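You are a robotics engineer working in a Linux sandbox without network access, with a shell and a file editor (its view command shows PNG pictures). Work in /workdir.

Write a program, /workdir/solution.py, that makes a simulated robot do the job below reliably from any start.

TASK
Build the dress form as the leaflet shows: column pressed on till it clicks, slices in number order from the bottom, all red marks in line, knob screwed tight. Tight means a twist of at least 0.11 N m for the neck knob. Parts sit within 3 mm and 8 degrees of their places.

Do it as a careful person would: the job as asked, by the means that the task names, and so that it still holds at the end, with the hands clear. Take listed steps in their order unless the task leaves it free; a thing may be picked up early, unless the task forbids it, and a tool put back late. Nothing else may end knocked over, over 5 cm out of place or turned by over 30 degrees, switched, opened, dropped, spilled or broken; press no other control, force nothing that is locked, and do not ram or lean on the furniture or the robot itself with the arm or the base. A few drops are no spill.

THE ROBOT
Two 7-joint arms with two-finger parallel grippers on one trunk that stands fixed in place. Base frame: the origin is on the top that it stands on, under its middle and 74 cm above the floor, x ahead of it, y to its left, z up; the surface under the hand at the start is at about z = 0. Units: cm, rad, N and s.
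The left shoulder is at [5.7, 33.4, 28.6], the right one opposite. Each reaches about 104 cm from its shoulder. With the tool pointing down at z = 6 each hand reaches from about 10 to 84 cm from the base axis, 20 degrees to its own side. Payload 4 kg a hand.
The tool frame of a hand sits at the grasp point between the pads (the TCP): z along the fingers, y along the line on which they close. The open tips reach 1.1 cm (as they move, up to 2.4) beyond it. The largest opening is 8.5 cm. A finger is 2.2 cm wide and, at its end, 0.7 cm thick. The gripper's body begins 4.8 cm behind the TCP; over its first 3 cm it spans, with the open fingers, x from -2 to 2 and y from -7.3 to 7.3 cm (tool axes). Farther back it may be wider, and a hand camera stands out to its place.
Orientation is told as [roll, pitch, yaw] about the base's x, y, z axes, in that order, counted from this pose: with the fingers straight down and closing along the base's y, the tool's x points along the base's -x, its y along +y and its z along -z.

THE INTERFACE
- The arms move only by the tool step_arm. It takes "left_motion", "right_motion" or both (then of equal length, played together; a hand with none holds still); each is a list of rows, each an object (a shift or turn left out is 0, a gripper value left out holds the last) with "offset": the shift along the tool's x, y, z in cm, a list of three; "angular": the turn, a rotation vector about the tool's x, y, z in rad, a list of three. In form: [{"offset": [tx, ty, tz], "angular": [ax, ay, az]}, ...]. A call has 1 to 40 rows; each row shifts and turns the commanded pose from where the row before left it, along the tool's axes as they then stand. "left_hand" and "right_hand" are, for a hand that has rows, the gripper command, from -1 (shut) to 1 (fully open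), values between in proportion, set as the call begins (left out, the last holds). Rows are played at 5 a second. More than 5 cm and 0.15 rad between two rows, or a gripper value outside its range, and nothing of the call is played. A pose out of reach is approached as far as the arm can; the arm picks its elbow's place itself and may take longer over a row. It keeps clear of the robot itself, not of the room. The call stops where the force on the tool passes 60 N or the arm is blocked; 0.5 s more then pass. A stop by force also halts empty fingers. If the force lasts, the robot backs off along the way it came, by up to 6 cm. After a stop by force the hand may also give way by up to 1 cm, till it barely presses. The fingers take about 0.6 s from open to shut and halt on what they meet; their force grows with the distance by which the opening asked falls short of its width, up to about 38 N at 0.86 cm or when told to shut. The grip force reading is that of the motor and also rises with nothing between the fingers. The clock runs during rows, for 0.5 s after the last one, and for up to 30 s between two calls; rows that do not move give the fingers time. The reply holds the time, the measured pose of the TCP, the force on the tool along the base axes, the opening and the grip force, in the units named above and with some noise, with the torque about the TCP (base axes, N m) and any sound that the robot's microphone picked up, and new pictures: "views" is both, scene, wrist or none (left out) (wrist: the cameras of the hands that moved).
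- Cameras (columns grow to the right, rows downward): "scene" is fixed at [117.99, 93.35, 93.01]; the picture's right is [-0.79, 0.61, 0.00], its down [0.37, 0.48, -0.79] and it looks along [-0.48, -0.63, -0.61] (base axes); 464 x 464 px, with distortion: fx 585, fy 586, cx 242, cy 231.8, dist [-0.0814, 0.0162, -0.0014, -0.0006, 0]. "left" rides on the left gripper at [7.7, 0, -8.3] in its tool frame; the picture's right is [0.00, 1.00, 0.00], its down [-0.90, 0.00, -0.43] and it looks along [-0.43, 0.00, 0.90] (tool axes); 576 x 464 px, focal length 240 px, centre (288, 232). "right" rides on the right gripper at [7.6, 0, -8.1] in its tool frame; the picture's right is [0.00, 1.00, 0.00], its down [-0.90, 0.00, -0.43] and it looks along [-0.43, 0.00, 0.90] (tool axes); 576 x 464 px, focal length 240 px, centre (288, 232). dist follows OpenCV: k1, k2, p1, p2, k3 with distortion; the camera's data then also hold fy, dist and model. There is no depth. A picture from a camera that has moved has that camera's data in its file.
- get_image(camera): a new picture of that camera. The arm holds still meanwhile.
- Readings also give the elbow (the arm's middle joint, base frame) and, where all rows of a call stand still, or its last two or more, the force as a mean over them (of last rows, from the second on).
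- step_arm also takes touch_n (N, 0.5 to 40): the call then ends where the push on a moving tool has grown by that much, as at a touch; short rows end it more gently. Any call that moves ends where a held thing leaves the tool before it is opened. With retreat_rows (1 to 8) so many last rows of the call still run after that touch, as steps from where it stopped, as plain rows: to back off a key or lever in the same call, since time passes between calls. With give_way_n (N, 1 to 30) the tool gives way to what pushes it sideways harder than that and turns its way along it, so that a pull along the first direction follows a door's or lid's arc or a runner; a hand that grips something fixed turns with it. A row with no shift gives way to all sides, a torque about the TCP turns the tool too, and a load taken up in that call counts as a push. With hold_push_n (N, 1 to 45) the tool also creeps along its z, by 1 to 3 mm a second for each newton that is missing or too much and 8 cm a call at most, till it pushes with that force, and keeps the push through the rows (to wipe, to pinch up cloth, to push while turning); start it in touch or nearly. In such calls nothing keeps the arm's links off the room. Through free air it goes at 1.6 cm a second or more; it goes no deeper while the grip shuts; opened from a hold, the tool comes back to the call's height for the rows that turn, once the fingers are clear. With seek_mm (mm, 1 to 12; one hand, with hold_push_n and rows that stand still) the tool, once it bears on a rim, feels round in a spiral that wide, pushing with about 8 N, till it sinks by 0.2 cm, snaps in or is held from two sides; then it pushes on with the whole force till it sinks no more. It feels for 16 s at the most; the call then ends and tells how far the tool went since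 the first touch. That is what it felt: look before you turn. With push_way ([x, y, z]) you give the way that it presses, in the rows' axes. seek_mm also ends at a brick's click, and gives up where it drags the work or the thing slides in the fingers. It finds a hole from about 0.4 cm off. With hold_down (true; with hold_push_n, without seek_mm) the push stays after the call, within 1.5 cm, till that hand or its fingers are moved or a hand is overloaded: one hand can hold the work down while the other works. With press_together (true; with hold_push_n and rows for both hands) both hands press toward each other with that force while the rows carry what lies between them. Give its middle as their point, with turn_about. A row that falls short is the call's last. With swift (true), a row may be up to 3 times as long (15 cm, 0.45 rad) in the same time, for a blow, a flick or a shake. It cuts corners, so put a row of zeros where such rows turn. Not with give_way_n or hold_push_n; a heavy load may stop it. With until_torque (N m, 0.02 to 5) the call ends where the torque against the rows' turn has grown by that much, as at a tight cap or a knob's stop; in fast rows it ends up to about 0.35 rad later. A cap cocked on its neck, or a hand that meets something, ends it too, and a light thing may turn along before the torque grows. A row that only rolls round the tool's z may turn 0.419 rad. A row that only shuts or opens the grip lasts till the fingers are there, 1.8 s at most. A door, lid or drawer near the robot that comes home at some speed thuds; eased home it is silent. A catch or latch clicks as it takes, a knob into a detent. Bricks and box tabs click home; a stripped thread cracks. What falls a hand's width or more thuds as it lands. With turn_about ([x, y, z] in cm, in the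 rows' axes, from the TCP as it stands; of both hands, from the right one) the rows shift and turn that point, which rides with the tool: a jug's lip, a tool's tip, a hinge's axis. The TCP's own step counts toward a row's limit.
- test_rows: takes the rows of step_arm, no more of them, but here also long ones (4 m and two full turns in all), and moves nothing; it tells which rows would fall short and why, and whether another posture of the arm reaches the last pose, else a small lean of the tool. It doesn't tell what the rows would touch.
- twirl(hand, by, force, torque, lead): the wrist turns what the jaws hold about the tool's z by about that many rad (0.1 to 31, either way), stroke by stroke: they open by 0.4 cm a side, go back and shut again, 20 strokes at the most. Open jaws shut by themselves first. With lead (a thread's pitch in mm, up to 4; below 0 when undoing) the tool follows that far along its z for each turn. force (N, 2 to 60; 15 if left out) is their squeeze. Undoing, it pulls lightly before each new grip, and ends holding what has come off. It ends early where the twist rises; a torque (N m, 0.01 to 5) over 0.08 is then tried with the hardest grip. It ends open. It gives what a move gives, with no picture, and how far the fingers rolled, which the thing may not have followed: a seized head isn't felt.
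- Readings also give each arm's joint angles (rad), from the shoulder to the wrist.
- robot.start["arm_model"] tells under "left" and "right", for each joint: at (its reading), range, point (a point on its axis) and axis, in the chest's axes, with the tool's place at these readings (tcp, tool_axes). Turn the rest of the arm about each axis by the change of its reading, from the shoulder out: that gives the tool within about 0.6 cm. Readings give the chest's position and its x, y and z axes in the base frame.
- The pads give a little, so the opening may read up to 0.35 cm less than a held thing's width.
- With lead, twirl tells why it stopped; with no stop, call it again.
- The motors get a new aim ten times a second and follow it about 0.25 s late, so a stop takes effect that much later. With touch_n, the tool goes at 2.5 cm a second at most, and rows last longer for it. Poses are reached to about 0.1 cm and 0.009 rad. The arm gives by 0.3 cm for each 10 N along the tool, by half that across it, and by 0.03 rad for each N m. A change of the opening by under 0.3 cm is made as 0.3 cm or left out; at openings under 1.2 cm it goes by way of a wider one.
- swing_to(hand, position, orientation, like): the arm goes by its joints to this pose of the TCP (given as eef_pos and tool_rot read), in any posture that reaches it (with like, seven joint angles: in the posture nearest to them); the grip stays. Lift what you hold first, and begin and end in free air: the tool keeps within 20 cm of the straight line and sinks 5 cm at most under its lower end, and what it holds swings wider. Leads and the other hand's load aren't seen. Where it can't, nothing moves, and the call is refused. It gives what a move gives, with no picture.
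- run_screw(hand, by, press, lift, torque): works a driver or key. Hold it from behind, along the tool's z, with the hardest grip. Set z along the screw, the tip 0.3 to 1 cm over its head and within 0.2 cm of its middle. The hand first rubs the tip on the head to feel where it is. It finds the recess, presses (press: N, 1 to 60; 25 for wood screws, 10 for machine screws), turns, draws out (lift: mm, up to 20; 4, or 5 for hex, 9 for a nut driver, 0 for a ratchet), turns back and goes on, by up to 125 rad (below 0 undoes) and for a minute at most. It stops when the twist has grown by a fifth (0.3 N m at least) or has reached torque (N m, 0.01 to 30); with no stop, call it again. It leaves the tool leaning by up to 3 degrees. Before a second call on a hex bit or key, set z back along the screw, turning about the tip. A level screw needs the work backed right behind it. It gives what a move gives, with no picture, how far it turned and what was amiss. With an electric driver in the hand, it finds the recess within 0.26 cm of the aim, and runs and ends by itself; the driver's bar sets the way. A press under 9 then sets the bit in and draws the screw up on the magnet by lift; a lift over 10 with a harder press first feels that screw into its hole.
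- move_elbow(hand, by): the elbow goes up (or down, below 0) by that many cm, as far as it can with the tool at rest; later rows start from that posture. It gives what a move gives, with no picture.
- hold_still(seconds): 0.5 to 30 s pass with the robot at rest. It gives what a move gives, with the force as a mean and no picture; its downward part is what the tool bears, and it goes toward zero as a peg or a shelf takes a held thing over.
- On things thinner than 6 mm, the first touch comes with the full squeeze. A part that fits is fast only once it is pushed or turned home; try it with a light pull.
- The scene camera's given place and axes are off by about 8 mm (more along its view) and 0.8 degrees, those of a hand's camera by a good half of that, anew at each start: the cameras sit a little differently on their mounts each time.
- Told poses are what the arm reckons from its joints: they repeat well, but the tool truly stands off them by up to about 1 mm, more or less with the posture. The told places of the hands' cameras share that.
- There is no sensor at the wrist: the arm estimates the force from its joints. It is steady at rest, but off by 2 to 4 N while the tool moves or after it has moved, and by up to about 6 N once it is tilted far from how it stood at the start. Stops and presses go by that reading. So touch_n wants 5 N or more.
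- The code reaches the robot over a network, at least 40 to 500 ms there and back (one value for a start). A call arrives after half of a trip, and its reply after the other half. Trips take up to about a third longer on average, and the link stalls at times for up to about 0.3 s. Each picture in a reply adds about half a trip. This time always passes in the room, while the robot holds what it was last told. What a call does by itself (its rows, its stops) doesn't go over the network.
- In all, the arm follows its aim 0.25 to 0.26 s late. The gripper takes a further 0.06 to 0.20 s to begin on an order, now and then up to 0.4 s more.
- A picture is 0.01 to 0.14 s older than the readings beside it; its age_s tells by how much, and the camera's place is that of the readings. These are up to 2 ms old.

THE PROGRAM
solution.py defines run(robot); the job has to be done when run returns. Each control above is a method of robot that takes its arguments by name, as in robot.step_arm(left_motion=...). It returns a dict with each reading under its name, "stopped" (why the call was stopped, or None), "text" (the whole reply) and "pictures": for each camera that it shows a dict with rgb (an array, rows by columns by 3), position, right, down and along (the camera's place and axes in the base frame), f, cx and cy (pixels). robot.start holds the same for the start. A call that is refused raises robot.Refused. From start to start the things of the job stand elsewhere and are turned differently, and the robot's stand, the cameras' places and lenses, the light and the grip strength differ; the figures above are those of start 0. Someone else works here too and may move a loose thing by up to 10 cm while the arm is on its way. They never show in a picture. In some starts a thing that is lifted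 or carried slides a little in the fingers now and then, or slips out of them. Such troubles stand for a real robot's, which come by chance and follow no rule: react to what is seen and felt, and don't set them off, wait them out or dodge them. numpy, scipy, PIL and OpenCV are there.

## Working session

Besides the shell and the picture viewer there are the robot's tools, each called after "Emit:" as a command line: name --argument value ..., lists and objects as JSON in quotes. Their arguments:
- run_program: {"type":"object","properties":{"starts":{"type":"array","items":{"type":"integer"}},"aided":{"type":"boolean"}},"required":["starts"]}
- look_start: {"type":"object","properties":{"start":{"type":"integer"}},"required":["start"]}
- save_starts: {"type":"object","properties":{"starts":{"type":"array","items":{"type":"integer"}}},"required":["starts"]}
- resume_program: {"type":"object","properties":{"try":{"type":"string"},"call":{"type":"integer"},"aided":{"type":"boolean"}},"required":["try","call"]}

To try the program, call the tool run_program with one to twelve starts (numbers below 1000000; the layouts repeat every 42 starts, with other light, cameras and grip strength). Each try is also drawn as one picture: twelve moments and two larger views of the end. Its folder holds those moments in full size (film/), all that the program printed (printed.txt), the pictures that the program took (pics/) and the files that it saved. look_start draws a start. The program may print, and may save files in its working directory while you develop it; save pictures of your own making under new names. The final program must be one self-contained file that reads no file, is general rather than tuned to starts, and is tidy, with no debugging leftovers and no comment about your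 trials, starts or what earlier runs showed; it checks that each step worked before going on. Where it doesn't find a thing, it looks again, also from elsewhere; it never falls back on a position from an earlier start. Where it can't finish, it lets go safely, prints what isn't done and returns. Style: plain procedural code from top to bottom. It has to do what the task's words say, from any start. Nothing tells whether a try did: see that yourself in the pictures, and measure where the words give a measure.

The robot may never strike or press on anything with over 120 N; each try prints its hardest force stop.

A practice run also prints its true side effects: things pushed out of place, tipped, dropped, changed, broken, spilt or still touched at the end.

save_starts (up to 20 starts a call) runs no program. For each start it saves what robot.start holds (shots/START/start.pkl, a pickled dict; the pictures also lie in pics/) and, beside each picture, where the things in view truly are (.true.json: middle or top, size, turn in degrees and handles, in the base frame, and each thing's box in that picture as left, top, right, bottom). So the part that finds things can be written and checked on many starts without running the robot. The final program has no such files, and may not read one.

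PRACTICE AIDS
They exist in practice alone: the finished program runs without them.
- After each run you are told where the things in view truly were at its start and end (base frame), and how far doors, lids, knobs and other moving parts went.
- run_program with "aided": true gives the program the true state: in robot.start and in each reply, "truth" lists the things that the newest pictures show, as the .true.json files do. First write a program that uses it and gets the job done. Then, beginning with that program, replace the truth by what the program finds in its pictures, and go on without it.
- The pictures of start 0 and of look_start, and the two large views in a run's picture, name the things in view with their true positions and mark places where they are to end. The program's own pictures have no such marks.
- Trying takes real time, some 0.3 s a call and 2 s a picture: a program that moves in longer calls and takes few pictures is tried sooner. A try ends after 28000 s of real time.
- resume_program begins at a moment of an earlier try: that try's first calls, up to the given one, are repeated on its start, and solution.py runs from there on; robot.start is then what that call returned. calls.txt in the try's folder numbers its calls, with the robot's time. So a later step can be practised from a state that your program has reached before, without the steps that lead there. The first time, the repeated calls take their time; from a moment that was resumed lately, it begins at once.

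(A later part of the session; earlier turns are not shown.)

```bash
cd /workdir/dev; ls; wc -l p*.py; cat p2_arm.py
```

```text
blob3.py
chk.py
dv.py
e1.py
e10.py
e2.py
e3.py
e4.py
e4lib.py
e5.py
e6.py
e7.py
e8.py
e9.py
ed1.py
ed2.py
ed3.py
ed4.py
ed5.py
ed6.py
ed7.py
ed8.py
ed9.py
ld.py
lib0.py
mk.sh
mont.py
old1
old2
old3
ortho0.py
p1_geo.py
p1b_shapes.py
p2_arm.py
p3_see.py
p4_find.py
p5_parts.py
p6_survey.py
p7_grip.py
p8_build.py
p9_knob.py
shapefit.py
sub.py
t1.py
t10.py
t11.py
t12.py
t13.py
t14.py
t15.py
t16.py
t17.py
t18.py
t19.py
t2.py
t20.py
t21.py
t22.py
t23.py
t24.py
t25.py
t26.py
t27.py
t28.py
t29.py
t3.py
t30.py
t31.py
t32.py
t33.py
t34.py
t35.py
t36.py
t37.py
t38.py
t39.py
t4.py
t40.py
t41.py
t42.py
t43.py
t44.py
t45.py
t5.py
t6.py
t7.py
t8.py
t9.py
tl.py
   85 p1_geo.py
  140 p1b_shapes.py
  459 p2_arm.py
  214 p3_see.py
   89 p4_find.py
  265 p5_parts.py
  161 p6_survey.py
  153 p7_grip.py
  265 p8_build.py
  213 p9_knob.py
 2044 total


# ---------------------------------------------------------------- the arms and the room around them

def set_up(robot):
    state.clear()
    state.update(robot=robot, reply=robot.start, arm={}, fixtures={}, heard="", failed=[],
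                 bracing=None, braces={hand: None for hand in HANDS},
                 parts={name: {"pose": None, "score": 0.0, "built": False} for name in ORDER},
                 mount={hand: np.eye(4) for hand in HANDS}, load={hand: None for hand in HANDS},
                 opening={hand: FULL_OPENING for hand in HANDS},
                 aim={hand: None for hand in HANDS})
    state["views"], state["trail"] = [], []  #D
    chest = np.array(robot.start["chest position"])
    for hand in HANDS:
        model = robot.start["arm_model"][hand]
        axes = unit(np.array(model["axis"]))
        state["arm"][hand] = {
            "at": np.array(model["at"]), "range": np.array(model["range"]), "axes": axes,
            "cross": np.cross(np.eye(3)[None], axes[:, None]), "points": np.array(model["point"]) + chest,
            "tool": pose(np.array(model["tcp"]) + chest, np.array(model["tool_axes"]).T)}
        base = state["arm"][hand]["points"][0]
        state["fixtures"][hand + " base"] = block(shift(base[0], base[1], 0), 4.8, 4.8, 0, 20, 4.8)
    state["fixtures"]["table"] = block(np.eye(4), 300, 300, -20, 0, 0)


def tool(hand):
    reply = state["reply"]
    axes = Rotation.from_euler("xyz", reply[hand + "_tool_rot"]).as_matrix() @ DOWNWARD
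    return pose(reply[hand + "_eef_pos"], axes)


def joints(hand):
    return np.array(state["reply"][hand + "_joint angles"], float)


def width_of(hand):
    return state["reply"][hand + "_grip_width"]


def holds(hand):
    return state["load"][hand] is not None


def other(hand):
    return HANDS[hand == "left"]


def chain(hand, angles):
    """For each row of joint angles: the tool's pose and each joint's place and axis."""
    arm, count = state["arm"][hand], len(angles)
    axes, place = np.tile(np.eye(3), (count, 1, 1)), np.zeros((count, 3))
    points, spins = np.empty((count, 7, 3)), np.empty((count, 7, 3))
    for k in range(7):
        points[:, k], spins[:, k] = axes @ arm["points"][k] + place, axes @ arm["axes"][k]
        by, cross = (angles[:, k] - arm["at"][k])[:, None, None], arm["cross"][k]
        axes = axes @ (np.eye(3) + np.sin(by) * cross + (1 - np.cos(by)) * (cross @ cross))
        place = points[:, k] - axes @ arm["points"][k]
    frames = np.tile(np.eye(4), (count, 1, 1))
    frames[:, :3, :3], frames[:, :3, 3] = axes, place
    return frames @ arm["tool"], points, spins


def follow(hand, angles, goals, steps):
    """Joint angles that bring the tool to the goals by the least change, and the misses in cm."""
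    for step in range(steps + 1):
        frames, points, spins = chain(hand, angles)
        error = np.hstack([(goals[:, :3, 3] - frames[:, :3, 3]) / 40,
                           rotation_vector(goals[:, :3, :3] @ frames[:, :3, :3].transpose(0, 2, 1))])
        size = np.linalg.norm(error, axis=1, keepdims=True)
        if step == steps:
            return angles, 40 * size[:, 0]
        slope = np.concatenate([np.cross(spins, frames[:, None, :3, 3] - points) / 40, spins], axis=2)
        normal = slope.transpose(0, 2, 1) @ slope + 4e-4 * np.eye(6)
        pull = error * np.minimum(1, 0.5 / (size + 1e-9))
        angles = angles + (slope @ np.linalg.solve(normal, pull[..., None]))[..., 0]
        angles[:, 3] = np.clip(angles[:, 3], 0.15, 2.8)


def posture(hand, goals, swivel=None):
    """Joint angles for tool poses, with the elbow up or swivelled aside, and the misses in cm."""
    angles = np.zeros((len(goals), 7))
    (stretched,), (points,), (spins,) = chain(hand, angles[:1])
    upper, fore, grasp = np.diff(np.r_[points[[1, 3, 5], 2], stretched[2, 3]])
    wrist = goals[:, :3, 3] - grasp * goals[:, :3, 2] - points[1]
    span = np.linalg.norm(wrist, axis=1)
    angles[:, 0] = np.arctan2(wrist[:, 1], wrist[:, 0]) * spins[0, 2]
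    angles[:, 3] = np.arccos(np.clip((span ** 2 - upper ** 2 - fore ** 2) / (2 * upper * fore), -0.9, 0.98))
    angles[:, 1] = np.arccos(wrist[:, 2] / span) - np.arctan2(fore * np.sin(angles[:, 3]), upper + fore * np.cos(angles[:, 3]))
    frames, _, spins = chain(hand, angles)
    axes = np.stack([np.cross(spins[:, 5], spins[:, 4]), spins[:, 5], spins[:, 4]], axis=2)
    left = axes.transpose(0, 2, 1) @ goals[:, :3, :3] @ frames[:, :3, :3].transpose(0, 2, 1) @ axes
    angles[:, 4], angles[:, 6] = np.arctan2(left[:, 1, 2], left[:, 0, 2]), np.arctan2(left[:, 2, 1], -left[:, 2, 0])
    angles[:, 5] = np.arccos(np.clip(left[:, 2, 2], -1, 1))
    angles, miss = follow(hand, angles, goals, 3)
    for _ in range(0 if swivel is None else 6):
        angles[:, 2] += swivel / 6
        angles, miss = follow(hand, angles, goals, 2)
    return wrap(angles), miss


def joint_room(hand, angles):
    """How far postures are from the joints' ends, a stretched elbow and a straight wrist."""
    low, high = state["arm"][hand]["range"].T.copy()
    low[3], low[5] = 0.25, 0.2
    return np.minimum(angles - low, high - angles).min(axis=1)


def block(frame, half_x, half_y, bottom, top, rounding):
    """An obstacle: an upright prism with rounded corners."""
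    return (inverse(frame @ shift(z=(bottom + top) / 2)),
            np.array([half_x - rounding, half_y - rounding, (top - bottom) / 2]), rounding)


def block_distance(obstacle, points):
    back, half, rounding = obstacle
    beyond = np.abs(carry(back, points)) - half
    side = (np.hypot(np.maximum(beyond[..., 0], 0), np.maximum(beyond[..., 1], 0))
            + np.minimum(np.maximum(beyond[..., 0], beyond[..., 1]), 0) - rounding)
    return (np.hypot(np.maximum(side, 0), np.maximum(beyond[..., 2], 0))
            + np.minimum(np.maximum(side, beyond[..., 2]), 0))


def tip_reach(opening):
    """How far the fingertips stand beyond the TCP at this opening."""
    return min(2.42, 5.72 * math.sqrt(1 - ((opening / 2 - 0.5) / 5.72) ** 2) - 3.22)


def hand_spheres(opening):
    """Spheres (x, y, z, radius in the tool frame) round the fingers, the gripper and its camera."""
    tip, half = tip_reach(opening), opening / 2
    spheres = [(0, 0, -8, 3.0), (7.9, 0, -9.9, 2.6), (5, 0, -11.5, 1.5), (-4.3, 0, -10.3, 2.8)]
    spheres += [(0, 0, z, 4.7) for z in (-13, -17, -21, -25, -29)]
    spheres += [(5.5, y, -15.4, 2.9) for y in (-3, 0, 3)]
    for side in (-1, 1):
        spheres += [(0, side * 2.2, -8.3, 2.6), (0, side * 5.6, -8.2, 2.2)]
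        spheres += [(0, side * (half + out), tip - 5.4, 1.9) for out in (0.2, 1.8)]
        for x in (-1.05, 0, 1.05):
            spheres += [(x, side * (half + out), tip - 0.03, 0.03) for out in (0, 0.7)]
            spheres += [(x * 0.7, side * (half + 0.7), tip - back, 0.7) for back in (1.2, 2.2, 3.2)]
    return np.array(spheres)


def arm_spheres(hand, angles, spheres, tools=None):
    """Middles and radii of spheres round the whole arm: first the links, then those on the tool."""
    frames, points, _ = chain(hand, angles)
    frames = frames if tools is None else tools
    share = np.linspace(0, 1, 6)[None, :, None]
    links = [points[:, a, None] * (1 - share) + points[:, b, None] * share for a, b in ((1, 3), (3, 5))]
    on_tool = spheres[:, :3] @ frames[:, :3, :3].transpose(0, 2, 1) + frames[:, None, :3, 3]
    return np.concatenate(links + [on_tool], axis=1), np.r_[np.full(12, 5.5), spheres[:, 3]]


def obstacles(skip=()):
    found = [value for name, value in state["fixtures"].items() if name not in skip]
    for name, part in state["parts"].items():
        if name not in skip and part["pose"] is not None:
            found += [block(part["pose"], *size) for size in SHAPES[name]["blocks"]]
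    return found


def berth():
    """The room round the stack that the bulky parts of an arm keep out of."""
    top = state["parts"][last_built()]["pose"][2, 3] + SHAPES[last_built()]["height"]
    return block(state["axis"], 6.0, 4.5, 3.8, top - state["axis"][2, 3] + 1, 4.0)


def clearance(hand, angles, spheres, skip=(), other_angles=None, tools=None):
    """The least distance in cm between the arm and anything else, for each posture."""
    middles, radii = arm_spheres(hand, angles, spheres, tools)
    least = np.full(len(angles), 9.0)
    for obstacle in obstacles(skip):
        near = block_distance(obstacle, middles[:, 12:].mean(axis=1)) < 32
        if near.any():
            gaps = block_distance(obstacle, middles[near, 6:]) - radii[6:]
            least[near] = np.minimum(least[near], gaps.min(axis=1))
    least = np.minimum(least, (block_distance(state["fixtures"]["leaflet"], middles[:, 2:12]) - 5.5).min(axis=1))
    if state["parts"]["column"]["built"] and last_built() not in skip:
        least = np.minimum(least, (block_distance(berth(), middles[:, radii > 1.8]) - radii[radii > 1.8]).min(axis=1))
    shoulder = np.linalg.norm(middles[:, 12:] - middles[:, :1], axis=2) - radii[12:] - 7
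    if other_angles is None:
        other_angles = joints(other(hand))
    theirs, their_radii = arm_spheres(other(hand), other_angles[None], hand_spheres(3.5))
    big, their_big = (radii > 1.8) | bool(state["bracing"]), their_radii > 1.8
    between = (np.linalg.norm(middles[:, big, None] - theirs[0, their_big], axis=3)
               - radii[big, None] - their_radii[their_big] - 1.0)
    return np.minimum(least, np.minimum(shoulder.min(axis=1), between.min(axis=(1, 2))))


# ---------------------------------------------------------------- moving

def blend(start, end, share):
    """The pose that lies this share of the straight way from start to end."""
    by = rotation_vector(start[:3, :3].T @ end[:3, :3]) * share
    return pose(start[:3, 3] + (end[:3, 3] - start[:3, 3]) * share, start[:3, :3] @ turn(*by)[:3, :3])


def rows_through(start, frames, stride, twist):
    """Rows that take the tool straight through these poses, with a halt at each sharp corner after a long leg."""
    rows, last_leg = [], np.zeros(3)
    for frame in frames:
        leg, (distance, angle) = (frame - start)[:3, 3], apart(start, frame)
        if np.linalg.norm(last_leg) > 6 and unit(leg) @ unit(last_leg) < 0.8:
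            rows += still(1)
        count = max(1, math.ceil(max(distance / stride, angle / twist)))
        stages = [blend(start, frame, k / count) for k in range(count + 1)]
        for before, after in zip(stages, stages[1:]):
            step = inverse(before) @ after
            rows.append({"offset": step[:3, 3].round(6).tolist(),
                         "angular": rotation_vector(step[:3, :3]).round(7).tolist()})
        start, last_leg = frame, leg
    return rows


def still(count):
    return [{"offset": [0.0, 0.0, 0.0]} for _ in range(count)]


def aim(hand):
    """The pose that the hand was last told, or its measured pose where that isn't known."""
    told, now = state["aim"][hand], tool(hand)
    if told is None:
        return now
    distance, angle = apart(told, now)
    return told if distance < 0.25 and angle < 0.02 else now


def command(side, control, **arguments):
    """Calls a control for one hand and notes the readings, the sounds and a part that has left the fingers.

    Tells whether the call ran to its end.
    """
    state["aim"][side] = None
    try:
        reply = state["reply"] = getattr(state["robot"], control)(**arguments)
    except state["robot"].Refused as refusal:  #D
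        trace("REFUSED", control, refusal)  #D
        return False  #D
    except state["robot"].Refused:
        return False
    state["trail"].append((side, control, arguments, {k: v for k, v in reply.items() if k != "pictures"}, {n: dict(p) for n, p in state["parts"].items()}, dict(state["load"]), dict(state["mount"]), state.get("mat"), state.get("axis"), state.get("tone"), len(state["views"])))  #D
    state["heard"] += reply["text"].partition("heard:")[2]
    if "heard:" in reply["text"]: trace("   heard", reply["text"].partition("heard:")[2].splitlines()[0])  #D
    if "left the tool" in reply["text"]:
        trace("   left the tool", said(), width_of(side))  #D
        state["reply"] = state["robot"].hold_still(seconds=1)
    lost = [hand for hand in HANDS if holds(hand) and width_of(hand) < 0.3]
    for hand in lost:
        name, in_hand = state["load"][hand]
        frame, seat = tool(hand) @ in_hand, seat_of(name)
        trace("   LOST", name, show(frame), said())  #D
        height = seat[2, 3] + 0.4 if np.linalg.norm((frame - seat)[:2, 3]) < 2.5 else MAT_TOP
        state["parts"][name].update(pose=raised(frame, height - frame[2, 3]), score=0.0)
        state["load"][hand] = None
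    return not (lost or reply["stopped"])


def move(hand, frames, opening=None, stride=4.9, twist=0.148, rest=0, **options):
    """Moves the tool straight through these poses. Tells whether it went all the way."""
    rows = rows_through(aim(hand), frames, stride, twist) + still(rest)
    if opening is not None:
        state["opening"][hand] = opening
        options[hand + "_hand"] = float(np.clip(2 * opening / FULL_OPENING - 1, -1, 1))
    goal = frames[-1] if frames else aim(hand)
    for first in range(0, len(rows), 40):
        if not command(hand, "step_arm", **{hand + "_motion": rows[first:first + 40]}, **options):
            if "touch_n" not in options and "until_torque" not in options: trace("   stopped", said()[:300])  #D
            return False
    if "hold_push_n" not in options:
        state["aim"][hand] = goal
    return True


def yaw_and_lean(frame):
    lean = lean_to(-frame[:3, 2])
    return heading(turn(*-lean) @ frame @ pose(axes=DOWNWARD)), lean


def arcs(start, goal):
    """Ways up, over and down from start to goal at several heights, with either way of turning."""
    (yaw, lean), (end_yaw, end_lean) = yaw_and_lean(start), yaw_and_lean(goal)
    here, there = start[:3, 3], goal[:3, 3]
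    short = wrap(end_yaw - yaw)
    aside = unit(np.cross(UP, there - here))
    low, ways = max(here[2], there[2]), []
    share = np.r_[np.zeros(5), np.linspace(0, 1, 25), np.ones(5)]
    leans = Rotation.from_rotvec(lean + np.outer(share, end_lean - lean)).as_matrix()
    for by in (short, short - math.copysign(2 * math.pi, short)):
        axes = leans @ Rotation.from_rotvec(np.outer(yaw + by * share, UP)).as_matrix() @ DOWNWARD
        for heights in [(here[2], there[2])] + [(max(low, z),) * 2 for z in (low, low + 5, low + 11, 33, 38)]:
            for bow in (0, -12, 12, -24, 24):
                first, last = np.r_[here[:2], heights[0]], np.r_[there[:2], heights[1]]
                over = np.linspace(first, last, 25) + bow * np.outer(np.sin(np.linspace(0, math.pi, 25)), aside)
                places = np.vstack([np.linspace(here, first, 6)[:-1], over, np.linspace(last, there, 6)[1:]])
                frames = np.tile(np.eye(4), (len(places), 1, 1))
                frames[:, :3, :3], frames[:, :3, 3] = axes, places
                length = np.linalg.norm(np.diff(places, axis=0), axis=1).sum()
                ways.append((length + 20 * abs(by), frames))
    return np.array([frames for _, frames in sorted(ways, key=lambda way: way[0])])


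def play(hand, angles, ways):
    """The joint angles along each way as the arm would follow it, and whether it can."""
    now, good, track = np.tile(angles, (len(ways), 1)), np.ones(len(ways), bool), []
    for k in range(ways.shape[1]):
        before = now
        now, miss = follow(hand, now, ways[:, k], 2)
        good &= (miss < 0.7) & (np.abs(now - before).max(axis=1) < 0.6)
        good &= joint_room(hand, now) > min(0.03, joint_room(hand, angles[None])[0] - 0.02)
        track.append(now)
    return np.stack(track, axis=1), good


def carried_spheres(hand, opening=None):
    """Spheres round the hand and what it holds."""
    if not holds(hand):
        return hand_spheres(state["opening"][hand] if opening is None else opening)
    name, in_hand = state["load"][hand]
    skin = carry(in_hand, SHAPES[name]["skin"])
    return np.vstack([hand_spheres(width_of(hand)), np.c_[skin, np.zeros(len(skin))]])


def is_clear(hand, frames, spheres, skip=()):
    """Whether the arm can pass through these poses from its present posture without meeting anything."""
    (track,), (good,) = play(hand, joints(hand), np.array([frames]))
    gap = clearance(hand, track, spheres, skip, tools=np.array(frames)).min()  #D
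    if not (good and gap > -0.3): trace("   NOT CLEAR", hand, good, gap, joints(hand))  #D
    return good and clearance(hand, track, spheres, skip, tools=np.array(frames)).min() > -0.3


def route(hand, goal, opening=None):
    """A clear way to the goal, or None."""
    ways, spheres = arcs(tool(hand), goal), carried_spheres(hand, opening)
    tracks, good = play(hand, joints(hand), ways)
    good &= joint_room(hand, tracks[:, -1]) > 0.04
    narrow = None
    for way, track in zip(ways[good], tracks[good]):
        gaps = clearance(hand, track, spheres, tools=way)
        from_start = np.linalg.norm(track - track[0], axis=1)
        to_end = np.linalg.norm(track - track[-1], axis=1)
        needed = np.minimum(1.5, np.minimum(gaps[0] + 3 * from_start, gaps[-1] + 3 * to_end) - 0.3)
        if gaps[-1] > 0 and (gaps >= needed).all():
            return way
        if narrow is None and gaps[-1] > 0 and (gaps >= np.minimum(needed, min(0.7, gaps[0] - 0.1))).all():
            narrow = way
    return narrow


def thinned(way):
    """The fewest poses of a way that still describe it within a few millimetres."""
    kept, first = [], 0
    for last in range(2, len(way)):
        sizes = [apart(way[first], way[k]) for k in range(first + 1, last + 1)]
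        spans = [distance + 20 * angle for distance, angle in sizes]
        misses = [apart(blend(way[first], way[last], span / (spans[-1] + 1e-9)), way[first + 1 + k])
                  for k, span in enumerate(spans)]
        if sizes[-1][1] > 1.5 or any(distance > 0.3 or angle > 0.02 for distance, angle in misses):
            first = last - 1
            kept.append(way[first])
    return kept + [way[-1]]


def swing(hand, goal, swivel=None):
    """Takes the arm by its joints to the goal, where that way is well clear. Tells whether it did."""
    angles, miss = posture(hand, goal[None], swivel)
    gaps = clearance(hand, np.linspace(joints(hand), angles[0], 40), carried_spheres(hand))
    if miss[0] > 0.15 or joint_room(hand, angles)[0] < 0.05 or gaps.min() < np.clip(min(gaps[0], gaps[-1]) - 0.3, 1, 3):
        return False
    orientation = Rotation.from_matrix(goal[:3, :3] @ DOWNWARD).as_euler("xyz")
    return command(hand, "swing_to", hand=hand, position=goal[:3, 3].tolist(), orientation=orientation.tolist(),
                   like=angles[0].tolist())


def glide(hand, goal, opening=None, rest=0):
    """Brings the tool to the goal along a clear way. Tells whether it got there."""
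    way = route(hand, goal, opening)
    if way is None or not move(hand, thinned(way), opening, rest=rest):
        return False
    distance, angle = apart(tool(hand), goal)
    if not (distance < 1.0 and angle < 0.05): trace("glide missed", hand, distance, angle, joints(hand), said()[:300])  #D
    if abs(joints(hand)[2]) > 0.6:
        before = joints(hand)  #D
        command(hand, "move_elbow", hand=hand, by=25)
        trace("   elbow", hand, before[2], joints(hand)[2], apart(tool(hand), goal))  #D
    return distance < 1.0 and angle < 0.05


def travel(hand, goal, opening=None, rest=0):
    """Like glide, but where that fails it rises, swings over the goal and comes down there."""
    loaded = holds(hand)
    if glide(hand, goal, opening, rest):
        return True
    trace("no glide", hand, joints(hand), goal[:3, 3].round(1))  #D
    for height in (22, 34):
        if holds(hand) == loaded and tool(hand)[2, 3] < height:
            glide(hand, raised(tool(hand), height - tool(hand)[2, 3]))
        if holds(hand) == loaded and swing(hand, raised(goal, max(0, height - goal[2, 3]))):
            return glide(hand, goal, opening, rest)
    return False


def parking(hand):
    side = 1 if hand == "left" else -1
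    return [tool_at((47, side * 54, 34), side * yaw) for yaw in (2.4, 1.6, 3.2, 0.8, 4.0, 0.0, 4.8)]


def parked_joints(hand):
    return posture(hand, np.array(parking(hand)[:1]))[0][0]


def is_parked(hand):
    return apart(tool(hand), parking(hand)[0])[0] < 3


def park(hand):
    """Takes a hand out of the other one's way."""
    if not is_parked(hand):
        spots = sorted(parking(hand), key=lambda spot: apart(spot, tool(hand))[1])
        if not any(glide(hand, spot) for spot in spots[:3]):
            travel(hand, parking(hand)[0])
        if abs(joints(hand)[2]) > 0.4:
            swing(hand, tool(hand))


def take_turn(hand):
    """Clears the stage for this hand."""
    if not state["bracing"]:
        park(other(hand))


def effort(hand, goals):
    """A small cost for the turn to each goal and for a change of hands."""
    angles = np.linalg.norm(rotation_vector(tool(hand)[:3, :3].T @ goals[:, :3, :3]), axis=1)
    return 0.08 * angles + 0.6 * is_parked(hand)


def ease(hand, goals, spheres, skip=(), least=0.0):
    """A cost for each tool pose: low where the arm reaches it freely, infinite where it doesn't."""
    angles, miss = posture(hand, goals)
    room = joint_room(hand, angles)
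    cost = np.full(len(goals), np.inf)
    good = (miss < 0.15) & (room > 0.06)
    if good.any():
        theirs = joints(other(hand)) if state["bracing"] else parked_joints(other(hand))
        gaps = clearance(hand, angles[good], spheres, skip, theirs, goals[good])
        cost[good] = np.where(gaps > least, 4 * np.maximum(0, 0.35 - room[good]) + 2 * np.maximum(0, 0.3 - gaps), np.inf)
    return cost


def trace(*a):  #D
    print("%6.1f" % state["reply"]["t"], *[np.round(x, 2) if isinstance(x, (float, np.ndarray)) else x for x in a], flush=True)  #D


def show(frame):  #D
    return "[%.2f %.2f %.2f yaw %.1f tilt %.1f]" % (*frame[:3, 3], math.degrees(heading(frame)), math.degrees(tilt(frame)))  #D


def said():  #D
    return " / ".join(line for line in state["reply"]["text"].splitlines() if not line.startswith(("left_", "right_", "chest", "t:", "left joints", "right joints")))  #D
```

```bash
cd /workdir/dev; cat p1_geo.py p1b_shapes.py; cat mk.sh; cat tl.py
```

```text
"""Builds the dress form: column, slices 1 to 14, neck, collar and knob."""
import math

import cv2
import numpy as np
from scipy import linalg, ndimage
from scipy.spatial.transform import Rotation

# Lengths are in cm and angles in rad. A pose is a 4 x 4 matrix, in the base frame unless told.
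HANDS = ("left", "right")
UP = np.array([0.0, 0.0, 1.0])
DOWNWARD = np.diag([-1.0, 1.0, -1.0])
FULL_OPENING = 8.5

state = {}


# ---------------------------------------------------------------- poses

def pose(place=(0, 0, 0), axes=None):
    result = np.eye(4)
    result[:3, 3] = place
    if axes is not None:
        result[:3, :3] = axes
    return result


def shift(x=0.0, y=0.0, z=0.0):
    return pose((x, y, z))


def turn(x=0.0, y=0.0, z=0.0):
    return pose(axes=Rotation.from_rotvec([x, y, z]).as_matrix())


def raised(frame, by):
    return shift(z=by) @ frame


def inverse(frame):
    return pose(-frame[:3, :3].T @ frame[:3, 3], frame[:3, :3].T)


def carry(frame, points):
    return np.asarray(points) @ frame[:3, :3].T + frame[:3, 3]


def unit(vectors):
    return vectors / (np.linalg.norm(vectors, axis=-1, keepdims=True) + 1e-12)


def wrap(angle):
    return (angle + math.pi) % (2 * math.pi) - math.pi


def heading(frame):
    return math.atan2(frame[1, 0], frame[0, 0])


def tilt(frame):
    return math.acos(np.clip(frame[2, 2], -1, 1))


def rotation_vector(axes):
    return Rotation.from_matrix(axes).as_rotvec()


def apart(first, second):
    """Distance and angle between two poses."""
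    return (np.linalg.norm(first[:3, 3] - second[:3, 3]),
            np.linalg.norm(rotation_vector(first[:3, :3].T @ second[:3, :3])))


def level(place, yaw):
    return shift(*place) @ turn(z=yaw)


def tool_at(place, yaw):
    return level(place, yaw) @ pose(axes=DOWNWARD)


def lean_to(direction):
    """The shortest rotation vector that turns the vertical into this direction."""
    across = np.cross(UP, direction)
    return unit(across) * math.atan2(np.linalg.norm(across), direction[2])


# ---------------------------------------------------------------- the parts' shapes
# A part's frame has its origin under its middle, z up its axis and its red mark toward -y.

MAT_HALF, MAT_TOP, POST_TOP = (15.0, 41.0), 1.2, 2.18
SLICE_THICKNESS, PEG_OFFSET, PEG_HEIGHT, STUD_TOP = 1.2, 1.3, 0.7, 4.3
SLICE_SIZES = {  # half width, depth in front of the pegs, depth behind them
    1: (4.08, 2.39, 2.69), 2: (4.38, 2.53, 3.00), 3: (4.18, 2.58, 2.73), 4: (3.84, 2.44, 2.39),
    5: (3.39, 2.23, 2.09), 6: (2.98, 2.04, 1.88), 7: (3.14, 2.25, 2.04), 8: (3.38, 2.59, 2.18),
    9: (3.63, 3.08, 2.34), 10: (3.78, 3.28, 2.45), 11: (3.93, 2.79, 2.48), 12: (4.28, 2.25, 2.29),
    13: (4.58, 1.79, 2.00), 14: (3.28, 1.54, 1.69)}
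SLICES = [f"slice {number}" for number in SLICE_SIZES]


def oval(half_width, front, back, power=2.0, count=48):
    angle = (np.arange(count) + 0.5) * 2 * math.pi / count
    cos, sin = np.cos(angle), np.sin(angle)
    radius = (np.abs(cos) ** power + np.abs(sin) ** power) ** (-1 / power)
    return np.c_[half_width * radius * cos, np.where(sin < 0, front, back) * radius * sin]


def rectangle(half_x, half_y, count=6):
    share = np.linspace(-1, 1, count, endpoint=False)
    side = np.r_[np.c_[np.ones(count), share], np.c_[-share, np.ones(count)]]
    return np.r_[side, -side] * (half_x, half_y)


def loft(section, profile, x=0.0, y=0.0, weight=1.0):
    """The edges of a solid whose section is scaled along a profile of (scale, height).

    Each row holds a point, the edge's direction, the normals of its two faces and a weight.
    """
    profile = np.array(profile, float)
    fine = [profile[:1]]
    for low, high in zip(profile, profile[1:]):
        fine.append(np.linspace(low, high, 2 + int(abs(high[1] - low[1]) / 0.35))[1:])
    rings = np.array([np.c_[section * scale + (x, y), np.full(len(section), z)] for scale, z in np.vstack(fine)])
    rise, ahead = np.diff(rings, axis=0), np.roll(rings, -1, axis=1) - rings
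    around = ahead + np.roll(ahead, 1, axis=1)
    bands = unit(np.cross(around[:-1] + around[1:], rise))
    cap = np.tile(UP, (1, len(section), 1))
    facets = unit(np.cross(ahead[:-1] + ahead[1:], rise))
    rims = np.concatenate([rings, unit(around), np.r_[-cap, bands], np.r_[bands, cap]], axis=2)
    seams = np.concatenate([rings[:-1] + rise / 2, unit(rise), np.roll(facets, 1, axis=1), facets], axis=2)
    edges = np.r_[rims.reshape(-1, 12), seams.reshape(-1, 12)]
    return np.c_[edges, np.full(len(edges), weight)]


def lathe(profile, count=40, **where):
    return loft(oval(1, 1, 1, count=count), profile, **where)


def pegs(height):
    profile = [(0.35, height), (0.35, height + PEG_HEIGHT - 0.1), (0.27, height + PEG_HEIGHT)]
    return [lathe(profile, 16, x=side * PEG_OFFSET, weight=0.3) for side in (-1, 1)]


def shape(solids, height, blocks, cores=()):
    """A part: its edges, the height at which the next part sits, prisms round it and prisms inside it."""
    edges = np.vstack(solids)
    return {"edges": edges, "height": height, "blocks": blocks, "cores": cores,
            "skin": edges[np.linspace(0, len(edges) - 1, 70).astype(int), :3]}


def disc(radius, bottom, top):
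    return radius, radius, bottom, top, radius


def slice_shape(number):
    half_width, front, back = SLICE_SIZES[number]
    body = loft(oval(half_width, front, back, 2.35, 96), [(1, 0), (1, SLICE_THICKNESS)])
    body[body[:, 2] < 0.01, 12] = 0.3
    deep = max(front, back)
    plate = (half_width, deep, 0, SLICE_THICKNESS, 0.9 * deep)
    if number == 14:
        stud = lathe([(0.3, SLICE_THICKNESS), (0.3, STUD_TOP)], 16, weight=0.3)
        return shape([body, stud], SLICE_THICKNESS, [plate, disc(0.3, 0, STUD_TOP)])
    return shape([body] + pegs(SLICE_THICKNESS), SLICE_THICKNESS, [plate, (1.65, 0.38, 0, 1.9, 0.38)])


def bore(radius, bottom, top):
    """The two mouths of a hole, each seen only from its own side."""
    rims = lathe([(radius, bottom), (radius, top)], 16, weight=0.5)
    rims = rims[(np.abs(rims[:, 5]) < 0.5) & (np.abs(rims[:, 8] + rims[:, 11]) > 0.5)]
    rims[:, 6:9] = rims[:, 9:12] = np.outer(np.sign(rims[:, 8] + rims[:, 11]), UP / 2)
    return rims


SHAPES = {name: slice_shape(number) for name, number in zip(SLICES, SLICE_SIZES)}
SHAPES["mat"] = shape([loft(rectangle(14.82, 40.8, 60), [(1, MAT_TOP - 0.01), (1, MAT_TOP)], weight=0.5)], MAT_TOP, [])
SHAPES["foot"] = shape(
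    [lathe([(4.8, 0.2), (4.8, 0.92), (3.6, 1.3), (1.5, 1.6)], 64), loft(rectangle(0.79, 0.49), [(1, 1.6), (1, 3.0)])],
    1.6, [disc(4.8, 0, 1.6), (0.8, 0.5, 0, 3.0, 0)], [disc(4.6, 0, 0.8), disc(3.4, 0, 1.1)])
SHAPES["column"] = shape(
    [lathe([(1.5, 0), (1.5, 1.5), (1.19, 1.85), (1.08, 2.5), (1.19, 3.26), (1.88, 3.88), (1.88, 4.5)])] + pegs(4.5),
    4.5, [disc(1.5, 0, 3.6), disc(1.88, 3.6, 5.2)], [disc(1.4, 0.05, 1.4), disc(1, 0.1, 4), disc(1.8, 3.9, 4.45)])
SHAPES["neck"] = shape([lathe([(1.2, 0.04), (1.2, 1.96)], 32), bore(0.33, 0, 2.0)], 2.0, [disc(1.2, 0, 2.0)])
SHAPES["collar"] = shape([lathe([(1.33, 0.02), (1.33, 0.3)], 32), bore(0.35, 0, 0.32)], 0.3, [disc(1.35, 0, 0.3)])
SHAPES["knob"] = shape([lathe([(0.92, 0), (1.24, 0.5), (1.24, 1.6), (1.0, 2.08), (0.35, 2.4)], 32), bore(0.33, 0, 1)[:16]],
                       2.4, [disc(1.25, 0, 2.4)], [disc(1.1, 0.45, 1.7)])
ORDER = ["foot", "column"] + SLICES + ["neck", "collar", "knob"]

LOOKS = {  # tone (see tones), then the least and greatest length and width of a patch that shows the part
    "foot": ((0.35, -0.15, -0.3), (8.0, 12.0, 7.5, 11.0)), "column": ((0.61, 0.05, -0.35), (3.4, 7.5, 2.6, 5.0)),
    "orange": ((0.71, 0.26, 0.22), (5.2, 10.8, 3.0, 7.2)), "pale": ((0.52, 0.19, 0.55), (5.0, 10.5, 2.7, 7.2)),
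    "neck": ((0.55, 0.22, 0.5), (2.0, 4.2, 1.6, 3.3)), "collar": ((0.65, 0.85, 0.1), (2.2, 3.6, 1.8, 3.4)),
    "knob": ((0.61, 0.05, -0.35), (2.1, 3.9, 1.6, 3.2))}
KIND = {name: name for name in ORDER} | {name: ("orange", "pale")[k % 2] for k, name in enumerate(SLICES)}
DIGITS = """
...+##+... ...+##+... ..+####+.. ..+####+.. .....+##.. .########. ...+###... +########. ..+####+.. ..+###+...
..##++##.. ..####+... .###+###+. .#######+. ....+###.. .###+++++. ..###+##.. .########. .###++##+. .+##+###..
.+#+..+#+. .#++##+... .##...+##. .##...###. ....#+##.. .##....... .+#+...+.. ......+#+. .##...+##. .##...+#+.
.##....##. .+..##+... ......+##. ......+##. ...##.##.. .##....... .##....... ......##.. .##...+##. +##....##.
.##....##. ....##+... ......###. ......##+. ..+#..##.. .##+####+. .##..++... .....##+.. .+#+..##+. +##....##.
.##....##+ ....##+... .....###.. ...+###+.. ..#+..##.. .########. .##+####+. ....+##... ..+####+.. .##+..+##.
.##....##+ ....##+... ....###... ....####.. .##...##+. .++...+##+ .##+..+##. ....##+... .+##++##+. .+#######.
.##...+##+ ....##+... ...###.... ......+##. +#+...##+. .......##+ .##....##+ ...+##.... +##....##. ...++..##.
.##...+##+ ....##+... ..##+..... .+.....##. ########## .......##+ .##....##+ ...##+.... +##....##. .......##.
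.+#+..###. ....##+... .##+...... +##...+##. ++++++##++ +##...+##. .+#+...##. ...##..... +##....##. .+#...##+.
..######.. .+++###++. +########. .#######+. ......##.. .#######+. ..##++##+. ..+##..... .###++###. .+######..
...+##+... .########. +########. ..+####+.. ......+#.. ..+###+... ...+###+.. ..+##..... ..+####+.. ..+###+...
"""


def label(number):
    """A slice's printed number: a grid of points on its top and the ink at each."""
    rows = [line.split() for line in DIGITS.strip().splitlines()]
    ink = np.pad([[".+#".index(dot) for digit in str(number) for dot in row[int(digit)]] for row in rows], ((2, 2), (1, 1)))
    scale = 1.0 if number < 10 else 0.7
    x, y = np.meshgrid(*((np.arange(count) - (count - 1) / 2) * scale for count in ink.shape[::-1]))
    points = np.dstack([0.12 * x - (1.9 if number == 14 else 0), -0.1275 * y, np.full_like(x, SLICE_THICKNESS)])
    return points, ink.astype(np.float32)


LABELS = {name: label(number) for name, number in zip(SLICES, SLICE_SIZES)}
RED_MARKS = {name: np.linspace((0, 0.15 - size[1], 1.2), (0, 0.45 - size[1], 1.2), 3)
             for name, size in zip(SLICES, SLICE_SIZES.values())}
RED_MARKS["foot"] = np.linspace((0, -2.0, 1.53), (0, -4.2, 1.15), 8)
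RED_MARKS["column"] = np.linspace((0, -1.05, 4.5), (0, -1.75, 4.5), 4)
cd /workdir/dev; cat p1_geo.py p1b_shapes.py p2_arm.py p3_see.py p4_find.py p5_parts.py p6_survey.py p7_grip.py p8_build.py p9_knob.py $1 > ../solution.py; python3 chk.py ../solution.py
exec(open('/workdir/dev/ld.py').read())
def load_trail(run,s):
    start,LOG=pickle.load(open(f'../runs/{run}_start{s}/log.pkl','rb')); set_up(Fake(start))
    return start,LOG,pickle.load(open(f'../runs/{run}_start{s}/trail.pkl','rb'))
def restore(e):
    side,control,args,reply,parts,load,mount,mat,axis,tone,nv=e
    state.update(reply=reply,parts={n:dict(p) for n,p in parts.items()},load=dict(load),mount=dict(mount),axis=axis,tone=tone)
    if mat is not None: note_mat(mat,MAT_TOP)
def frames_of(start,rows):
    F=[];f=start
    for r in rows:
        f=f@pose(r['offset'],Rotation.from_rotvec(r.get('angular',[0,0,0])).as_matrix()); F.append(f)
    return np.array(F)
```

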